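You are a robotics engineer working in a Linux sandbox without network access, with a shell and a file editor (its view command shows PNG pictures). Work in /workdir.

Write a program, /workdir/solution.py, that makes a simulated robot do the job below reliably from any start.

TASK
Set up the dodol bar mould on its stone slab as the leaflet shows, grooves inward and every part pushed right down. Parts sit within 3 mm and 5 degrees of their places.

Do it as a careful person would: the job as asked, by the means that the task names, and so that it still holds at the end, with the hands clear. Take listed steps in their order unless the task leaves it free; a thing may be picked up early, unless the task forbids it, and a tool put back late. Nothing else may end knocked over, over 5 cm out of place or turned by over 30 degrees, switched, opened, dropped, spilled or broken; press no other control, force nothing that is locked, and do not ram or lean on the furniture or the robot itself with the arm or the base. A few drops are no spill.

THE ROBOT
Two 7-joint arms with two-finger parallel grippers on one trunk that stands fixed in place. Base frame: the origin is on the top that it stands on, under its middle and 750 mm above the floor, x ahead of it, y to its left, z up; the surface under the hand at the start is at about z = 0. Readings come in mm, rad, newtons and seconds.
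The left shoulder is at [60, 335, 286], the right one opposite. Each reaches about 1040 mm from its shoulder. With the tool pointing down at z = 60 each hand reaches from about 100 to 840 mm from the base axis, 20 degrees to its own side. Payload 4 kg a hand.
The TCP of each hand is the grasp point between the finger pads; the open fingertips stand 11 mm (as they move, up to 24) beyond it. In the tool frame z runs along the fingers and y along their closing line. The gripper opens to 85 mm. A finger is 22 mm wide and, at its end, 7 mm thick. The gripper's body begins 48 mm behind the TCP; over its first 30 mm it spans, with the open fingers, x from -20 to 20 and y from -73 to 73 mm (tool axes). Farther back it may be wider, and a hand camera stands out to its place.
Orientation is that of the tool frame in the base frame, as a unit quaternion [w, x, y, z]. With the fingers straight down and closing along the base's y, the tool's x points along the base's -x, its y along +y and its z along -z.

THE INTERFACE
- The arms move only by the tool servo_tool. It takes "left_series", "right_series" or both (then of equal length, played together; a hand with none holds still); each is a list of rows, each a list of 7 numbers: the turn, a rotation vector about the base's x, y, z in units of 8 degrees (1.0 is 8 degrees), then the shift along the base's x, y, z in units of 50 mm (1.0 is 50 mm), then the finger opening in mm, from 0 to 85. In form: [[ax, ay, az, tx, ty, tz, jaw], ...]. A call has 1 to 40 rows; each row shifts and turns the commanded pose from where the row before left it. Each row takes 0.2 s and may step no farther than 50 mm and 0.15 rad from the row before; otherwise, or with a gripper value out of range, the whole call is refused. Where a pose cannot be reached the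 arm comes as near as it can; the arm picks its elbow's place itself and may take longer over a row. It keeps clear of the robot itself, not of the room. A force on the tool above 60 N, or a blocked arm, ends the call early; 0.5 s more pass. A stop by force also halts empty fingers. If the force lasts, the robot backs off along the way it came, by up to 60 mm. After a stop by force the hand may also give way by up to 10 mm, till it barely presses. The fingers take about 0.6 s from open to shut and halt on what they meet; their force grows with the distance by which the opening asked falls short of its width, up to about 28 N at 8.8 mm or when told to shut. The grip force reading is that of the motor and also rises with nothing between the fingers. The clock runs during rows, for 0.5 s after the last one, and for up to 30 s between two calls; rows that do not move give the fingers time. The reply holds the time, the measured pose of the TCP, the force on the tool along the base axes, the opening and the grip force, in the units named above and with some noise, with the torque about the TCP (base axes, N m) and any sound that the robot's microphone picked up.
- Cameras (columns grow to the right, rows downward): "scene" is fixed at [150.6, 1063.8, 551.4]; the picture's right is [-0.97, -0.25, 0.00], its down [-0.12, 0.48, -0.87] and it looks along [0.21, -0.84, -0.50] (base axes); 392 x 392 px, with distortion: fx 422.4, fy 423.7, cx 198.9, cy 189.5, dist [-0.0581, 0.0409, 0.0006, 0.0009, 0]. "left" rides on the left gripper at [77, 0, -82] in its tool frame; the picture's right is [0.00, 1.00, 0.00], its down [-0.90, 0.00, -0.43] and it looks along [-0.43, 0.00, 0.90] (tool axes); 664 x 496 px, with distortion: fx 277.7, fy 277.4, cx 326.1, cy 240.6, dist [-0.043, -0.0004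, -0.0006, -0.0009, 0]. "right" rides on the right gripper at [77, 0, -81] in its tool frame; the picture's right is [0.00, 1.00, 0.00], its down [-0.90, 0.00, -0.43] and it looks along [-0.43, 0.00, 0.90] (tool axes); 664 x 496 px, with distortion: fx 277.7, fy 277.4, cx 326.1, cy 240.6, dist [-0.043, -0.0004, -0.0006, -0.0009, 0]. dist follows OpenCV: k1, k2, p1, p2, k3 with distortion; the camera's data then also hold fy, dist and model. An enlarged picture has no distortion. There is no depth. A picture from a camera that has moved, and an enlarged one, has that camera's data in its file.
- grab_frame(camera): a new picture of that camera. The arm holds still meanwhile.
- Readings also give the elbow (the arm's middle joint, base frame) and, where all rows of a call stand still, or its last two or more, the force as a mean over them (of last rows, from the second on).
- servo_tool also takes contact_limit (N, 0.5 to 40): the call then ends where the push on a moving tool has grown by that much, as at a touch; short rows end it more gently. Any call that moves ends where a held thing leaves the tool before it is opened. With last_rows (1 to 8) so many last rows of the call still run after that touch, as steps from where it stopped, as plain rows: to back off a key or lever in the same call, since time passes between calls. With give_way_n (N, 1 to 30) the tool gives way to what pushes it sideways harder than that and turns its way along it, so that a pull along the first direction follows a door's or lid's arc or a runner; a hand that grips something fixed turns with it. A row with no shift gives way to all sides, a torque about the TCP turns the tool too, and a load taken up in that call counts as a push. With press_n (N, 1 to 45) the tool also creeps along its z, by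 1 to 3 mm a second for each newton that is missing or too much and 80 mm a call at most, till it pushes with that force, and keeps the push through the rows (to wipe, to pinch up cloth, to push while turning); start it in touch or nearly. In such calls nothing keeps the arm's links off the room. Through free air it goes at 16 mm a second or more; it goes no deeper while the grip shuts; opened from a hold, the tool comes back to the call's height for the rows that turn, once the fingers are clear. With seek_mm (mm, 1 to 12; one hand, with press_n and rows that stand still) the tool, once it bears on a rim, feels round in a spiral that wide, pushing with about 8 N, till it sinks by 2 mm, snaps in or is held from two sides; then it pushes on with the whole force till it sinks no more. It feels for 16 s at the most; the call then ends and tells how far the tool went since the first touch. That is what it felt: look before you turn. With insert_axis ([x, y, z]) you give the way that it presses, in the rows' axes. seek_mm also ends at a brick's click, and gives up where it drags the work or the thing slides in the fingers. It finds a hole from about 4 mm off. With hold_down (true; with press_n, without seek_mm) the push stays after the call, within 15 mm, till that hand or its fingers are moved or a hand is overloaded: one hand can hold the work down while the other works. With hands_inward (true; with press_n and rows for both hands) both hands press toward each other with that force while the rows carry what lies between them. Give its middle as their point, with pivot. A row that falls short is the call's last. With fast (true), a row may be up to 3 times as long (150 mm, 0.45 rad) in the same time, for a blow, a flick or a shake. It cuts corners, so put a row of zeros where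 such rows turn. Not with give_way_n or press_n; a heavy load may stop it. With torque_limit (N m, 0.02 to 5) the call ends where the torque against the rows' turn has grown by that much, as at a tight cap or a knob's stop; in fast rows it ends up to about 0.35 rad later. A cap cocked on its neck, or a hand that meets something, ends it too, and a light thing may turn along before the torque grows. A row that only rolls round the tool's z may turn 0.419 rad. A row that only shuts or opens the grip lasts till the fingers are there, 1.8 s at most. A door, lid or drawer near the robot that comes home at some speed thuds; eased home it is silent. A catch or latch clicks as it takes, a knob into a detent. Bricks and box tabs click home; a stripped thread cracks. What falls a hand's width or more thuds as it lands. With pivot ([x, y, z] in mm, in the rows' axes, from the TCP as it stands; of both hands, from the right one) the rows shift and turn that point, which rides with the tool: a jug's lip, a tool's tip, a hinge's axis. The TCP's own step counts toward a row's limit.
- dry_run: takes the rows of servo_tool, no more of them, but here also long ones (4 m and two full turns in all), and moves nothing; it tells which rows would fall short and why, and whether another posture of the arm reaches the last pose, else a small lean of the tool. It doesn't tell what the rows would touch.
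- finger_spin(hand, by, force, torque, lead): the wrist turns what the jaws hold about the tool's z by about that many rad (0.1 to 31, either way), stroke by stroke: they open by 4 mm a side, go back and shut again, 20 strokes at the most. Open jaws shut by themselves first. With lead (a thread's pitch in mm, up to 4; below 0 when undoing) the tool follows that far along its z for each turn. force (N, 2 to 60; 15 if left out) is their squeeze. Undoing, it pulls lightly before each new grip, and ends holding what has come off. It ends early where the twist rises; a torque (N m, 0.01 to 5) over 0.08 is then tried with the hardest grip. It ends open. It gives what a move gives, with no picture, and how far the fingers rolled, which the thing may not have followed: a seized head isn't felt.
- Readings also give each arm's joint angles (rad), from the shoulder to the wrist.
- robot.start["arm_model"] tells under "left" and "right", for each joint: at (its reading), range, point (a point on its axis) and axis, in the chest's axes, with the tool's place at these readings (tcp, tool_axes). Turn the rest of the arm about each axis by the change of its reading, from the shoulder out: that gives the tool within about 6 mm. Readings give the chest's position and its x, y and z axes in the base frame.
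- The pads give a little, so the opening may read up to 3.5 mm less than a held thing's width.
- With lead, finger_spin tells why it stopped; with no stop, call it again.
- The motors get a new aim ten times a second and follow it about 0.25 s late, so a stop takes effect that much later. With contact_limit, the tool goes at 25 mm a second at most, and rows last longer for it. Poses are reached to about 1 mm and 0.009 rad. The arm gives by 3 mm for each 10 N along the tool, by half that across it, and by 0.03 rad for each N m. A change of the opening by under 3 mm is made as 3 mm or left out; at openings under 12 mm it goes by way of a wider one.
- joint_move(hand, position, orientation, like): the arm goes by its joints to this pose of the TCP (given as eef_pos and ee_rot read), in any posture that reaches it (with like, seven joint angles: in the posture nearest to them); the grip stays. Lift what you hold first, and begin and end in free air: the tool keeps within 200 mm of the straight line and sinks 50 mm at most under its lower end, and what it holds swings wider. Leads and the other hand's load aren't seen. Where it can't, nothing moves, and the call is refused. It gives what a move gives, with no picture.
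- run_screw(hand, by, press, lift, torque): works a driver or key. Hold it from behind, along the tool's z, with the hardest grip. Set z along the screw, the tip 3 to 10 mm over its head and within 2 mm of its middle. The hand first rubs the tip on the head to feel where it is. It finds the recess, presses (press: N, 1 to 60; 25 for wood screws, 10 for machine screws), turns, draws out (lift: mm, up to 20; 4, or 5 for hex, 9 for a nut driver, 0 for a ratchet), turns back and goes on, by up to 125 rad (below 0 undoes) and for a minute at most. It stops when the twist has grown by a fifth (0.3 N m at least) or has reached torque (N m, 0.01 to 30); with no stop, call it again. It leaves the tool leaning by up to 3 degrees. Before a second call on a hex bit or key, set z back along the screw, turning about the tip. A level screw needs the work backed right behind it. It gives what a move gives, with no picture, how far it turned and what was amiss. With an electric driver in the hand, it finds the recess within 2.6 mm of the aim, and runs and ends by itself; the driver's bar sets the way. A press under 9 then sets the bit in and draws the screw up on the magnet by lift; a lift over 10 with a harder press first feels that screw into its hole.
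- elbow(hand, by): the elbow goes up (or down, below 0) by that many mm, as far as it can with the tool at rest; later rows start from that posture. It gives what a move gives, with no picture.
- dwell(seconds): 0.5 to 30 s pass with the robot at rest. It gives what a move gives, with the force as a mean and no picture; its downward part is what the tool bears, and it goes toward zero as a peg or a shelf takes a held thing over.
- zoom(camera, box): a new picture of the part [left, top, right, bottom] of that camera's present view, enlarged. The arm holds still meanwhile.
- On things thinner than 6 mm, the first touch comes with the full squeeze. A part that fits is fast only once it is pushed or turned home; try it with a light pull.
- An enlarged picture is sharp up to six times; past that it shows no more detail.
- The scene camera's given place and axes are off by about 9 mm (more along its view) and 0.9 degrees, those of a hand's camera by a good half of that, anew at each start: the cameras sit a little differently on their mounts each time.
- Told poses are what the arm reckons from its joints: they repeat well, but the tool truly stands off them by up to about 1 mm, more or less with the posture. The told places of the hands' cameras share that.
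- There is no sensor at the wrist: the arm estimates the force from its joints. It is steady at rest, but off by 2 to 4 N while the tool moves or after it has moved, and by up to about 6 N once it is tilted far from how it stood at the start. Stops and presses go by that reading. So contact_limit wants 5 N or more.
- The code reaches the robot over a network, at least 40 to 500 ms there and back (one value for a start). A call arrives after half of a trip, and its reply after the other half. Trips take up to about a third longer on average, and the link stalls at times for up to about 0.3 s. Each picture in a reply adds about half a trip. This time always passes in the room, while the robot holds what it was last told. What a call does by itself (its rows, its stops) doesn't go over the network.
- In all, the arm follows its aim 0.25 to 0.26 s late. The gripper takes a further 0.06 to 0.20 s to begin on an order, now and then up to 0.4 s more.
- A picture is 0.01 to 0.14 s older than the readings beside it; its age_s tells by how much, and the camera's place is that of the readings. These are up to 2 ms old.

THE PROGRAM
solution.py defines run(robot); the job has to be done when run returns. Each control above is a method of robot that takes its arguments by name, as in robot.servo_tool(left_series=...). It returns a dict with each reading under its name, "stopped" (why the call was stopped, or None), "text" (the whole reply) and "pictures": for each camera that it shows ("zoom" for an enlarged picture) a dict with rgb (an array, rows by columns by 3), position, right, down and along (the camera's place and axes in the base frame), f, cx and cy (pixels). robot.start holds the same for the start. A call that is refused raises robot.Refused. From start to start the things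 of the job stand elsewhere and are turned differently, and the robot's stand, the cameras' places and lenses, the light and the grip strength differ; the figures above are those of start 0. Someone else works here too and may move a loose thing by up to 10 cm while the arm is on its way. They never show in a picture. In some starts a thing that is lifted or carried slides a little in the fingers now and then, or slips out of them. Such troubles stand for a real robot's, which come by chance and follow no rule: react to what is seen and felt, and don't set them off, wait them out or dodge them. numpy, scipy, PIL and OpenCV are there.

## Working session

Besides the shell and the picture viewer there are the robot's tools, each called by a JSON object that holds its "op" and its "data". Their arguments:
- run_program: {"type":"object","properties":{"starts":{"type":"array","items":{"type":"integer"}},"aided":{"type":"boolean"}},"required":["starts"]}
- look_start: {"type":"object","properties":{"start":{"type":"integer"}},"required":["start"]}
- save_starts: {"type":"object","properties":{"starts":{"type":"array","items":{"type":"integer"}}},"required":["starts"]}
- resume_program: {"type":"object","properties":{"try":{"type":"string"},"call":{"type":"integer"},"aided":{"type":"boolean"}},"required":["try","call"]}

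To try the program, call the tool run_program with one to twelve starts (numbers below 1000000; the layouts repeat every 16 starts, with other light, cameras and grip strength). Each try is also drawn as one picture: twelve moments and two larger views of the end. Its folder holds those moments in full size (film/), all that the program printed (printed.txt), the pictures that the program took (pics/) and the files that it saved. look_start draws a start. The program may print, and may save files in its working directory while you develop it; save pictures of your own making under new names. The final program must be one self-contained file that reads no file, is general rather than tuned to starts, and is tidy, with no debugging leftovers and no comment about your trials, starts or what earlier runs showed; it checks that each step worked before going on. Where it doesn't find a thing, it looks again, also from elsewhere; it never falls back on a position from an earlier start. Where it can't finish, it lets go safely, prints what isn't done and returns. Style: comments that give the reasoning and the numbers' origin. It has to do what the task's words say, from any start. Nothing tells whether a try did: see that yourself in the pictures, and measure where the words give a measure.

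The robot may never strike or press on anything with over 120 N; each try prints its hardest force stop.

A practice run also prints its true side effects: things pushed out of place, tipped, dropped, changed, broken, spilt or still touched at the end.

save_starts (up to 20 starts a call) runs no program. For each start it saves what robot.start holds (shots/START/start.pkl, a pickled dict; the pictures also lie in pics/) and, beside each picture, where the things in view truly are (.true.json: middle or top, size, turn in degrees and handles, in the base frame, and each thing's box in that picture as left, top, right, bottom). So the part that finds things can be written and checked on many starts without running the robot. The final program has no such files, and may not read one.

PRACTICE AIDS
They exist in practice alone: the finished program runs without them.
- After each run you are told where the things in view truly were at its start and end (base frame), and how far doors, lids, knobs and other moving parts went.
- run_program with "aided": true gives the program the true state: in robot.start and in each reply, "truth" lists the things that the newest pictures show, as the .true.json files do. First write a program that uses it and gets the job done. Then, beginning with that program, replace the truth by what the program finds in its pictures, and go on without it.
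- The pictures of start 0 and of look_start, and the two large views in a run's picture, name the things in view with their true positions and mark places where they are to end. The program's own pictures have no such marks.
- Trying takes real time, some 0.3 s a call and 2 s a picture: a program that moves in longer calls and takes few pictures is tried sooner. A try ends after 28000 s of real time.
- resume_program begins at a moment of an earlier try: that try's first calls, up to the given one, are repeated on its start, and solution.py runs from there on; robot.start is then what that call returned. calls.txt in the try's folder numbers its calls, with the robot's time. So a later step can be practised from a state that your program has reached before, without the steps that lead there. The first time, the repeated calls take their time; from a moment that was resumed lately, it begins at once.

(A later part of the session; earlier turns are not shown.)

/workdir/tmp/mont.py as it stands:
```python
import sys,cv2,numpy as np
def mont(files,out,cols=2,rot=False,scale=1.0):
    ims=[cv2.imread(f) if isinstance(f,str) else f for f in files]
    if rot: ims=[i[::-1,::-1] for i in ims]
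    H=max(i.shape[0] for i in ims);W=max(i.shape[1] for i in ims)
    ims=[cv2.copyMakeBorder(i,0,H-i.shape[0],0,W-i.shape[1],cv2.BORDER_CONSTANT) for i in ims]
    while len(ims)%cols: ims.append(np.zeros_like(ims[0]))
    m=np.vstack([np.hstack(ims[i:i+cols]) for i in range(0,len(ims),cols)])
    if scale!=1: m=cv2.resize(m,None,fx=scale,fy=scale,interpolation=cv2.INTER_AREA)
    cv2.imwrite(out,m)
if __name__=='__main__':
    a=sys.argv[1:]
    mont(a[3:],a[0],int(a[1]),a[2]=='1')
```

View /workdir/tmp/a.png

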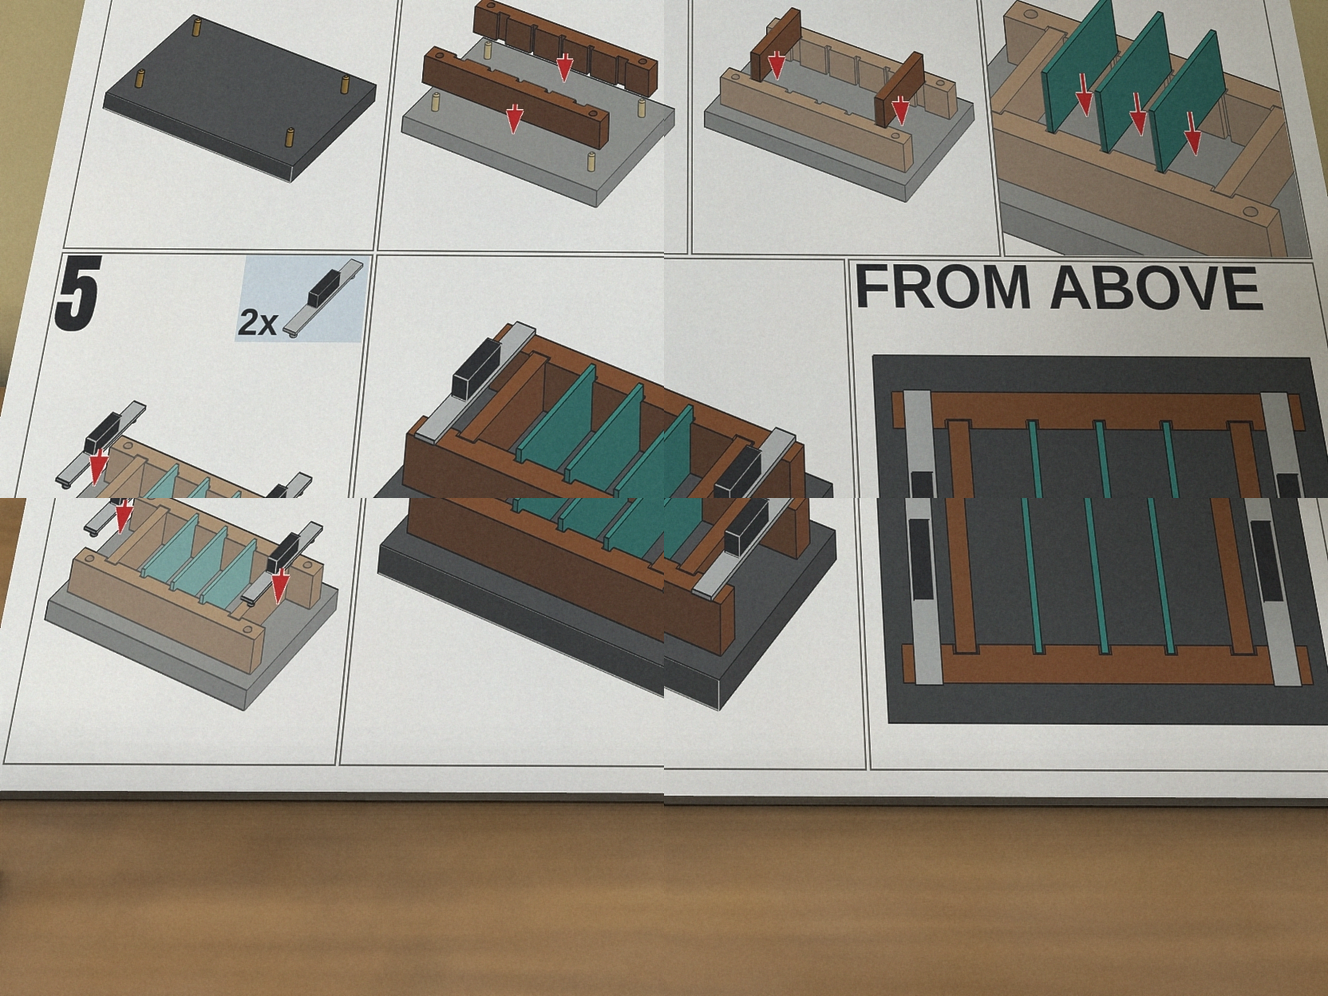

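View /workdir/tmp/b.png

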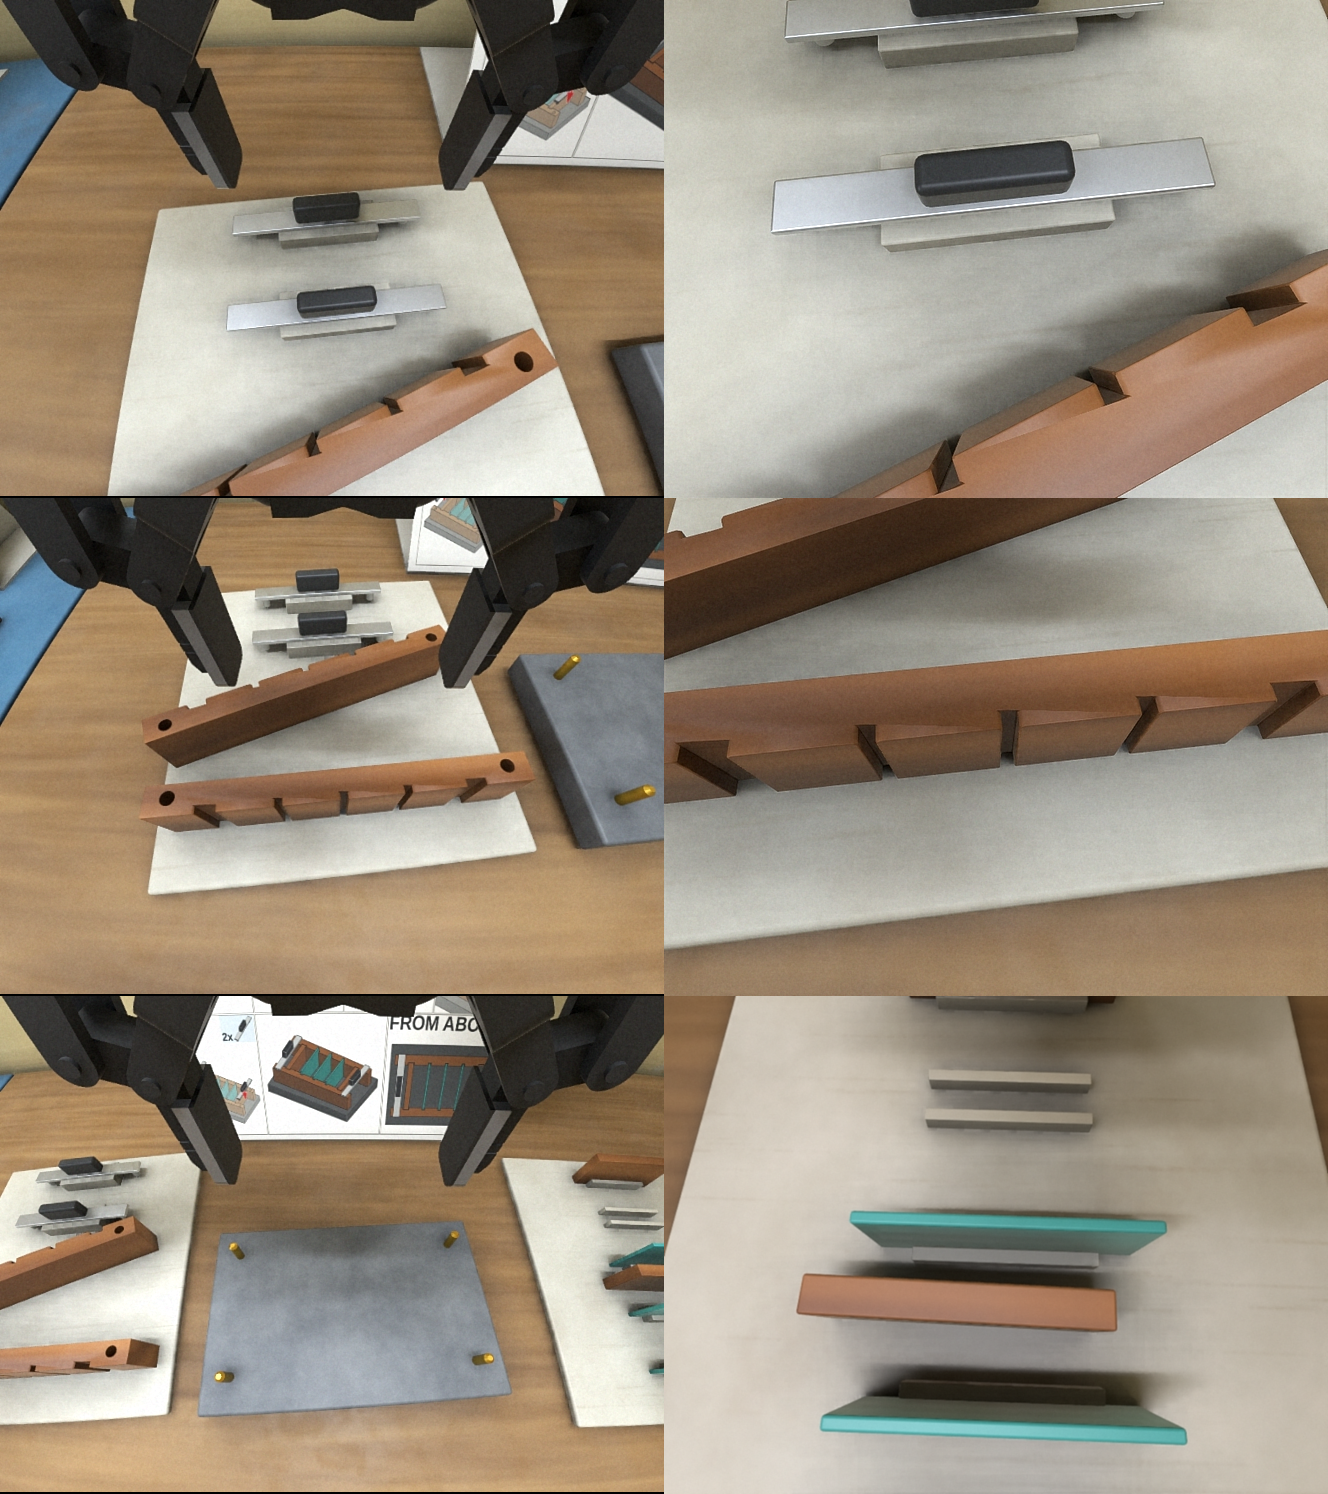

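```bash
cd /workdir && cat > solution.py <<'EOF'
import numpy as np, pickle
from scipy.spatial.transform import Rotation as Rot
def quatR(q): return Rot.from_quat([q[1],q[2],q[3],q[0]]).as_matrix()
def down(yaw,pitch=0):
    R0=np.array([[-1,0,0],[0,1,0],[0,0,-1.]])
    return Rot.from_euler('z',yaw,degrees=True).as_matrix()@Rot.from_euler('y',pitch,degrees=True).as_matrix()@R0
def run(robot):
    st={'r':robot.start}; log=[]
    def go(h,p,R,jaw=85):
        r=st['r']; p0=np.array(r[h+'_eef_pos']); R0=quatR(r[h+'_ee_rot'])
        rv=Rot.from_matrix(R@R0.T).as_rotvec(); d=np.array(p)-p0
        n=int(max(1,np.ceil(np.linalg.norm(d)/40),np.ceil(np.linalg.norm(rv)/.13)))
        row=list(np.degrees(rv)/8/n)+list(d/50/n)+[jaw]
        r=st['r']=robot.servo_tool(**{h+'_series':[row]*n})
        print(h,np.round(p,1),r[h+'_eef_pos'],np.round(np.degrees(Rot.from_matrix(quatR(r[h+'_ee_rot'])@R.T).as_rotvec()),2),r['stopped'],r[h+'_contact_force'],r[h+'_gripper_width'],r[h+'_finger_force'],r[h+'_joint angles'])
        return r
    def pic(h,tag):
        r=robot.grab_frame(camera=h); log.append((tag,h,st['r'],r)); return r['pictures'][h]
    def zoom(h,tag,c,P,k):
        d=np.array(P)-c['position']; z=d@c['along']; u=c['cx']+c['f']*(d@c['right'])/z; v=c['cy']+c['f']*(d@c['down'])/z
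        w,hh=332/k,248/k
        u=np.clip(u,w,664-w); v=np.clip(v,hh,496-hh)
        r=robot.zoom(camera=h,box=[int(u-w),int(v-hh),int(u+w),int(v+hh)]); log.append((tag,h,st['r'],r))
    h='left'
    go(h,[480,-100,230],down(0,-25)); c=pic(h,'leaf'); zoom(h,'leafz',c,[575,-125,60],2.5)
    go(h,[340,0,230],down(0)); pic(h,'slab')
    go(h,[340,0,230],down(60)); pic(h,'slab')
    go(h,[320,0,230],down(-60)); pic(h,'slab')
    go(h,[300,0,150],down(0,-30)); c=pic(h,'slab'); zoom(h,'pin',c,[352,98,38],6)
    go(h,[330,100,100],down(0,-45)); c=pic(h,'slab'); zoom(h,'pin',c,[352,98,38],5)
    go(h,[330,287,200],down(7))
    go(h,[320,296,130],down(7)); c=pic(h,'rail'); zoom(h,'railz',c,[244,287,50],3)
    go(h,[332,205,130],down(7)); c=pic(h,'rail'); zoom(h,'railz',c,[255,195,50],3)
    go(h,[480,314,130],down(7)); c=pic(h,'clip'); zoom(h,'clipz',c,[403,305,25],2)
    go(h,[330,300,120],down(7,-45)); c=pic(h,'clip'); zoom(h,'clipz',c,[403,305,25],3)
    go(h,[403,305,150],down(97),40)
    go(h,[403,305,40],down(97),40); pic(h,'pre')
    go(h,[403,305,40],down(97),0); pic(h,'hold')
    go(h,[403,305,200],down(97),0); 
    go(h,[403,100,200],down(0),0); c=pic(h,'hold'); zoom(h,'holdz',c,[350,100,190],2)
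    g='right'
    go(g,[403,-100,200],down(0))
    go(g,[403,-50,230],down(90,-60)); c=pic(g,'obs'); zoom(g,'obsz',c,[403,100,200],2.5); zoom(g,'obsz',c,[347,100,185],6)
    go(h,[403,100,200],down(90),0); c=pic(g,'obs'); zoom(g,'obsz',c,[403,100,220],2.5)
    go(h,[403,305,200],down(97),0);go(h,[403,305,41],down(97),0);go(h,[403,305,41],down(97),40);go(h,[403,305,150],down(97),40)
    go(h,[328,311,150],down(114-180),40);go(h,[328,311,42],down(114-180),40);pic(h,'pre');go(h,[328,311,42],down(114-180),0);pic(h,'hold')
    go(h,[328,311,200],down(114-180),0); pic(h,'hold')
    go(h,[403,150,250],down(0),0); pic(h,'hold'); c=pic(g,'obs')
    R=Rot.from_euler('x',-50,degrees=True).as_matrix()@down(0)
    go(h,[403,150,250],R,0); c=pic(g,'obs');zoom(g,'obsz',c,[403,150,230],2);zoom(g,'obsz',c,[300,130,230],5);zoom(g,'obsz',c,[506,130,230],5)
    go(h,[403,200,250],down(0),0)
    for j in (85,60,40,25):
        go(g,[403,-150,230],down(90,-60),j); pic(g,'jaw')
    pickle.dump(log,open('log.pkl','wb'))
EOF
```

```text
(no output)
```

{"op": "run_program", "data": {"starts": [14]}}

```text
start 14: the program ran to its end; ended at 88 s after 73 calls; force stops 0; side effects: mould side1 is still touched; picture: runs/004_start14/film.png
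truly, at the start (base frame, mm): stone mould slab middle [304.0, -11.0, 26.0], turned 94.0 degrees; grooved side rail middle [244.0, 287.0, 29.0], turned -83.0 degrees; grooved side rail middle [328.0, 311.0, 29.0], turned 114.0 degrees; end board middle [329.0, -332.0, 29.0], turned -92.0 degrees; end board middle [472.0, -351.0, 29.0], turned -91.0 degrees; mould divider middle [242.0, -345.0, 34.0], turned -91.0 degrees; mould divider middle [297.0, -347.0, 34.0], turned -91.0 degrees; mould divider middle [352.0, -348.0, 34.0], turned -91.0 degrees; tie clip middle [403.0, 305.0, 27.0], turned -83.0 degrees; tie clip middle [467.0, 312.0, 27.0], turned -83.0 degrees; bar mould leaflet middle [637.0, -3.0, 133.0], turned -90.0 degrees; bar mould parts board middle [348.0, 299.0, 11.0], turned -83.0 degrees; bar mould parts board middle [352.0, -348.0, 10.0], turned -91.0 degrees
truly, at the end (base frame, mm): stone mould slab middle [304.0, -11.0, 26.0], turned 94.0 degrees; grooved side rail middle [249.0, 287.0, 29.0], turned -83.0 degrees; grooved side rail middle [404.0, 200.0, 236.0], turned -180.0 degrees; end board middle [329.0, -332.0, 29.0], turned -92.0 degrees; end board middle [472.0, -351.0, 29.0], turned -91.0 degrees; mould divider middle [242.0, -345.0, 34.0], turned -91.0 degrees; mould divider middle [297.0, -347.0, 34.0], turned -91.0 degrees; mould divider middle [352.0, -348.0, 34.0], turned -91.0 degrees; tie clip middle [403.0, 305.0, 27.0], turned -82.0 degrees; tie clip middle [525.0, 324.0, 9.0], turned -81.0 degrees; bar mould parts board middle [353.0, 299.0, 11.0], turned -83.0 degrees; bar mould leaflet middle [637.0, -3.0, 133.0], turned -90.0 degrees; bar mould parts board middle [352.0, -348.0, 10.0], turned -91.0 degrees
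, 50.0] [ 0.4   0.11 -0.03] None [-2.7, 1.8, 22.3] 12.0 28.9 [-0.723, 1.134, -1.388, 2.15, 1.283, 1.201, 0.119]
left [403 305  41] [402.7, 304.6, 31.9] [ 0.01 -0.16 -0.03] None [-0.1, -0.5, 0.6] 40.1 0.1 [-0.717, 1.164, -1.351, 2.173, 1.342, 1.169, 0.086]
left [403 305 150] [402.1, 305.3, 150.9] [-0.31 -0.18  0.54] None [0.1, 0.6, 0.4] 40.1 0.1 [-0.826, 0.979, -1.614, 2.049, 1.018, 1.339, 0.267]
left [328 311 150] [327.6, 311.4, 150.7] [-0.44 -0.26 -0.49] None [0.5, 1.2, 0.8] 40.1 0.0 [-0.75, 1.339, -2.072, 2.265, 1.066, 1.777, 2.672]
left [328 311  42] [327.6, 310.8, 41.8] [0.48 0.1  0.08] None [-0.7, 0.5, 1.0] 40.1 0.1 [-0.714, 1.562, -1.815, 2.396, 1.382, 1.737, 2.592]
left [328 311  42] [328.9, 312.1, 42.4] [-0.25  0.03  0.08] None [0.8, 1.5, 1.0] 19.9 28.3 [-0.728, 1.567, -1.822, 2.395, 1.382, 1.733, 2.608]
left [328 311 200] [327.0, 310.6, 199.6] [ 0.1  -0.06  0.24] None [-1.4, -0.2, -2.3] 19.9 29.2 [-0.761, 1.236, -2.147, 2.171, 0.955, 1.815, 2.702]
left [403 150 250] [403.4, 149.8, 250.0] [ 0.    0.   -0.34] None [-0.9, 1.1, -1.7] 19.9 28.7 [-0.375, 0.894, -1.707, 1.735, 0.883, 1.573, 1.738]
left [403 150 250] [402.6, 150.3, 250.4] [0.2  0.05 0.1 ] None [-0.4, 1.6, -4.3] 19.9 29.0 [-0.899, 1.456, -2.025, 2.053, 0.955, 1.086, 1.925]
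left [403 200 250] [403.0, 200.2, 249.3] [0.11 0.   0.34] None [-0.5, -0.4, -1.2] 19.9 29.0 [-0.531, 0.906, -1.768, 1.799, 0.881, 1.583, 1.796]
right [ 403 -150  230] [402.1, -45.7, 222.5] [-10.67   8.11 -14.87] stopped in row 1 (right hand): the arm was blocked (upper arm on something outside); the commanded pose is now the measured one [-0.5, -1.4, 0.4] 85.2 0.1 [-0.721, 1.047, -1.625, 2.199, 1.161, 0.463, 2.918]
right [ 403 -150  230] [401.2, -40.8, 222.4] [ -9.96   7.37 -13.42] stopped in row 1 (right hand): the arm was blocked (upper arm on something outside); the commanded pose is now the measured one [0.6, -2.4, 0.1] 60.0 0.1 [-0.709, 1.073, -1.63, 2.196, 1.178, 0.469, 2.936]
right [ 403 -150  230] [401.1, -36.8, 222.3] [ -9.45   6.34 -12.12] stopped in row 1 (right hand): the arm was blocked (upper arm on something outside); the commanded pose is now the measured one [0.0, -1.7, 0.0] 40.1 0.0 [-0.698, 1.101, -1.642, 2.192, 1.203, 0.485, 2.946]
right [ 403 -150  230] [400.4, -46.2, 222.7] [ -9.46   5.73 -10.58] stopped in row 1 (right hand): the arm was blocked (upper arm on something outside); the commanded pose is now the measured one [0.0, -1.4, 0.8] 25.2 0.0 [-0.723, 1.157, -1.686, 2.185, 1.182, 0.548, 3.014]
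```

```bash
cd /workdir && ls runs/004_start14; cut -c1-260 runs/004_start14/printed.txt | head -28
```

```text
calls.txt
film
film.png
log.pkl
pics
printed.txt
solution.py
left [ 480 -100  230] [480.2, -100.8, 229.6] [ 0.39  0.29 -0.15] None [-2.1, -0.3, -0.2] 85.2 0.2 [0.719, 0.634, -0.449, 1.384, 0.742, 1.073, 1.749]
left [340   0 230] [340.0, 0.9, 230.9] [-0.34 -0.8   0.34] None [-1.2, -0.6, 1.5] 85.2 0.1 [0.398, 0.44, -0.675, 1.662, 0.307, 1.133, 1.983]
left [340   0 230] [339.9, -0.2, 229.6] [-0.43  0.28  0.  ] None [-0.3, 0.9, 0.5] 85.2 0.0 [0.55, 0.403, -0.436, 1.655, 0.176, 1.119, 1.063]
left [320   0 230] [320.0, 0.1, 229.2] [ 0.    0.   -0.26] None [-0.6, 0.9, 0.7] 85.2 0.0 [0.265, 0.511, -0.951, 1.682, 0.445, 1.182, 2.864]
left [300   0 150] [299.7, -0.4, 150.8] [-0.2  -0.13  0.3 ] None [-1.4, 0.5, 0.6] 85.2 0.1 [1.304, 0.389, -0.017, 2.135, 0.892, 0.684, 1.091]
left [330 100 100] [329.8, 100.6, 100.3] [ 0.15  0.08 -0.06] None [-1.6, 0.2, -0.1] 85.2 0.2 [0.817, 0.756, -0.742, 2.529, 1.691, 1.26, 0.087]
left [330 287 200] [329.6, 287.0, 199.4] [-0.35  0.09 -0.23] None [-0.8, 0.6, 0.1] 85.2 0.0 [-0.77, 1.11, -2.025, 2.155, 0.939, 1.648, 1.503]
left [320 296 130] [320.5, 295.6, 129.7] [ 0.47 -0.2   0.45] None [0.3, -0.1, 1.0] 85.2 0.1 [-0.752, 1.211, -1.894, 2.313, 1.096, 1.559, 1.398]
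left [332 205 130] [332.2, 204.4, 129.6] [ 0.32  0.36 -0.  ] None [-1.0, 0.9, -0.2] 85.2 0.1 [-0.454, 1.162, -1.778, 2.199, 1.115, 1.494, 1.25]
left [480 314 130] [479.5, 315.0, 130.4] [-0.46  0.09 -0.12] None [0.4, -1.6, -0.5] 85.2 0.1 [-0.71, 1.311, -1.759, 1.833, 1.265, 1.674, 1.857]
left [330 300 120] [394.2, 306.2, 124.4] [-2.38 18.68 -0.34] None [-1.0, 0.9, -0.4] 85.2 0.1 [-0.737, 1.058, -1.737, 2.536, 1.576, 1.41, 1.147]
left [403 305 150] [403.8, 304.8, 150.3] [-0.26  0.23  0.06] None [-0.3, 0.8, 0.4] 39.6 0.0 [-0.817, 0.993, -1.618, 2.039, 1.021, 1.354, 0.272]
left [403 305  40] [401.8, 304.9, 39.5] [-0.16 -0.01 -0.03] None [-0.6, 0.3, 0.5] 39.6 0.1 [-0.73, 1.159, -1.377, 2.168, 1.318, 1.187, 0.101]
left [403 305  40] [402.8, 305.0, 40.3] [-0.25  0.07 -0.35] None [-5.5, -2.3, 1.0] 28.1 28.7 [-0.731, 1.159, -1.379, 2.162, 1.312, 1.189, 0.115]
left [403 305 200] [404.2, 304.9, 200.1] [ 0.41 -0.06  0.22] None [0.7, -0.4, -1.2] 12.0 28.7 [-0.845, 0.915, -1.702, 1.96, 0.922, 1.44, 0.332]
left [403 100 200] [402.4, 100.4, 200.4] [-0.11  0.11  0.23] None [0.0, 0.7, -0.4] 12.0 28.8 [-0.182, 1.143, -1.792, 1.756, 1.105, 1.689, 1.485]
right [ 403 -100  200] [402.5, -99.9, 200.3] [-0.11  0.    0.  ] None [0.4, 0.6, 0.5] 85.2 0.1 [-0.037, 0.531, -0.927, 1.758, 0.473, 1.096, 2.094]
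right [403 -50 230] [402.8, -49.2, 222.4] [-10.67   9.18 -16.72] stopped in row 14 (right hand): the arm was blocked; the commanded pose is now the measured one [-0.7, -2.3, 0.8] 85.2 0.0 [-0.735, 1.012, -1.606, 2.211, 1.15, 0.426, 2.892]
left [403 100 200] [403.1, 99.4, 199.9] [ 0.08 -0.08 -0.08] None [-0.6, -1.0, -1.3] 12.0 28.6 [-0.211, 0.888, -1.506, 1.754, 0.904, 1.408, 0.11]
left [403 305 200] [401.9, 305.6, 200.3] [-0.24 -0.1  -0.11] None [-0.9, -0.5, -0.8] 12.0 28.5 [-0.857, 0.92, -1.71, 1.967, 0.918, 1.436, 0.339]
left [403 305  41] [404.4, 304.5, 50.0] [ 0.4   0.11 -0.03] None [-2.7, 1.8, 22.3] 12.0 28.9 [-0.723, 1.134, -1.388, 2.15, 1.283, 1.201, 0.119]
left [403 305  41] [402.7, 304.6, 31.9] [ 0.01 -0.16 -0.03] None [-0.1, -0.5, 0.6] 40.1 0.1 [-0.717, 1.164, -1.351, 2.173, 1.342, 1.169, 0.086]
left [403 305 150] [402.1, 305.3, 150.9] [-0.31 -0.18  0.54] None [0.1, 0.6, 0.4] 40.1 0.1 [-0.826, 0.979, -1.614, 2.049, 1.018, 1.339, 0.267]
left [328 311 150] [327.6, 311.4, 150.7] [-0.44 -0.26 -0.49] None [0.5, 1.2, 0.8] 40.1 0.0 [-0.75, 1.339, -2.072, 2.265, 1.066, 1.777, 2.672]
left [328 311  42] [327.6, 310.8, 41.8] [0.48 0.1  0.08] None [-0.7, 0.5, 1.0] 40.1 0.1 [-0.714, 1.562, -1.815, 2.396, 1.382, 1.737, 2.592]
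left [328 311  42] [328.9, 312.1, 42.4] [-0.25  0.03  0.08] None [0.8, 1.5, 1.0] 19.9 28.3 [-0.728, 1.567, -1.822, 2.395, 1.382, 1.733, 2.608]
left [328 311 200] [327.0, 310.6, 199.6] [ 0.1  -0.06  0.24] None [-1.4, -0.2, -2.3] 19.9 29.2 [-0.761, 1.236, -2.147, 2.171, 0.955, 1.815, 2.702]
left [403 150 250] [403.4, 149.8, 250.0] [ 0.    0.   -0.34] None [-0.9, 1.1, -1.7] 19.9 28.7 [-0.375, 0.894, -1.707, 1.735, 0.883, 1.573, 1.738]
```

View /workdir/runs/004_start14/film.png

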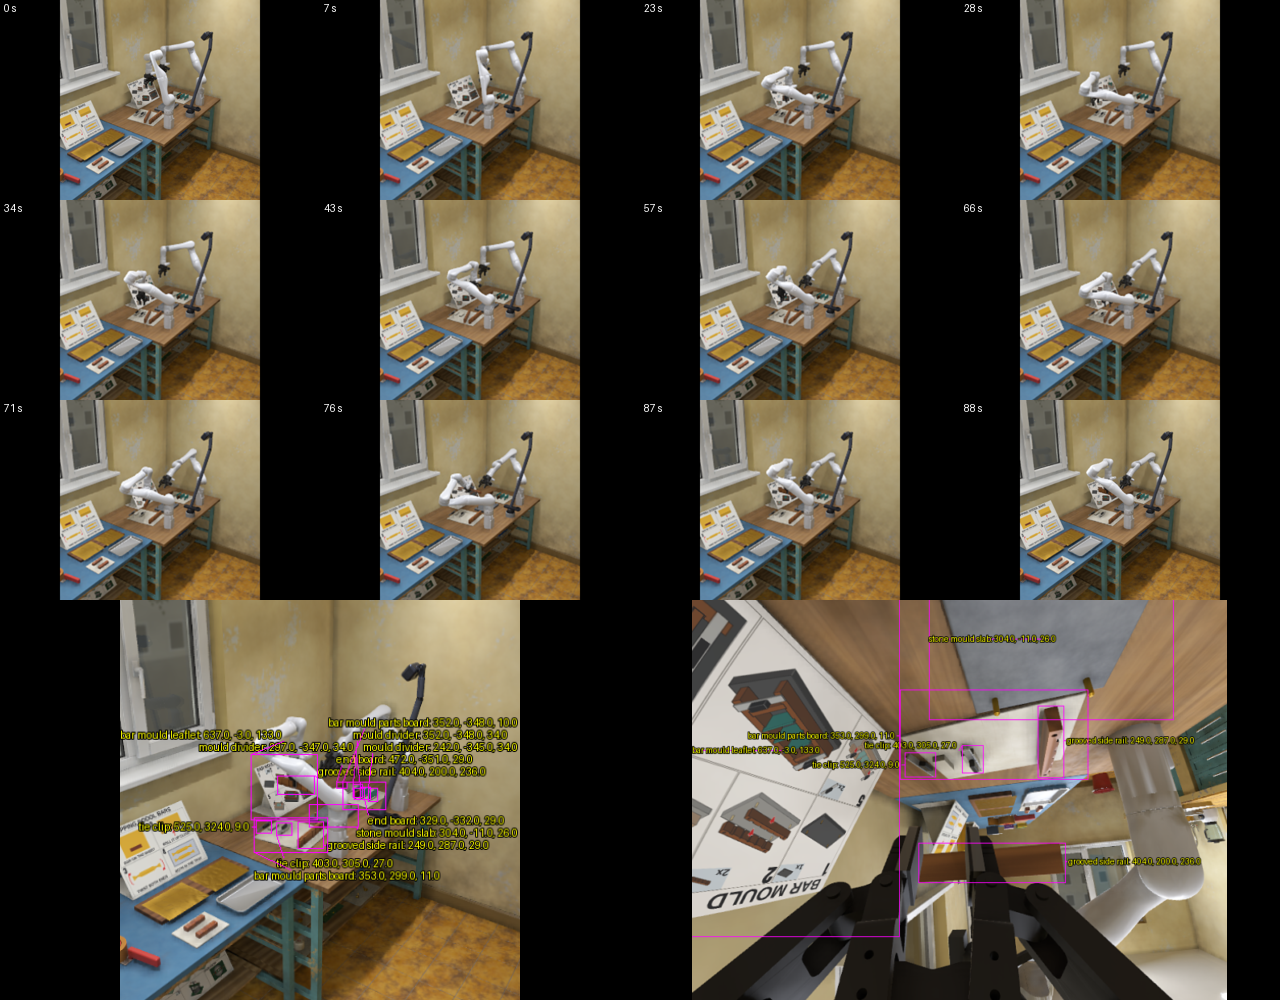

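```bash
cd /workdir && python3 -c "
import pickle,sys
sys.path.insert(0,'tmp')
from mont import mont
L=pickle.load(open('runs/004_start14/log.pkl','rb'))
for i,(t,h,s,r) in enumerate(L): print(i,t,h,end=' | ')
def im(i): return list(L[i][3]['pictures'].values())[0]['rgb'][:,:,::-1]
mont([im(i) for i in (1,6,8,12,14,16)],'tmp/a.png',2,True)
mont([im(i) for i in (17,18,19,20,22,23,25,26,27)],'tmp/b.png',3,True)
mont([im(i) for i in (28,29,30,31,32,33)],'tmp/c.png',3,True)
print(L[1][3].keys()); print(L[0][3].keys())
"
```

```text
0 leaf left | 1 leafz left | 2 slab left | 3 slab left | 4 slab left | 5 slab left | 6 pin left | 7 slab left | 8 pin left | 9 rail left | 10 railz left | 11 rail left | 12 railz left | 13 clip left | 14 clipz left | 15 clip left | 16 clipz left | 17 pre left | 18 hold left | 19 hold left | 20 holdz left | 21 obs right | 22 obsz right | 23 obsz right | 24 obs right | 25 obsz right | 26 pre left | 27 hold left | 28 hold left | 29 hold left | 30 obs right | 31 obs right | 32 obsz right | 33 obsz right | 34 obsz right | 35 jaw right | 36 jaw right | 37 jaw right | 38 jaw right | dict_keys(['stopped', 'text', '2.45 times; it has an f, cx and cy of its own', 'pictures'])
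dict_keys(['stopped', 'text', 'taken', 'pictures'])
```

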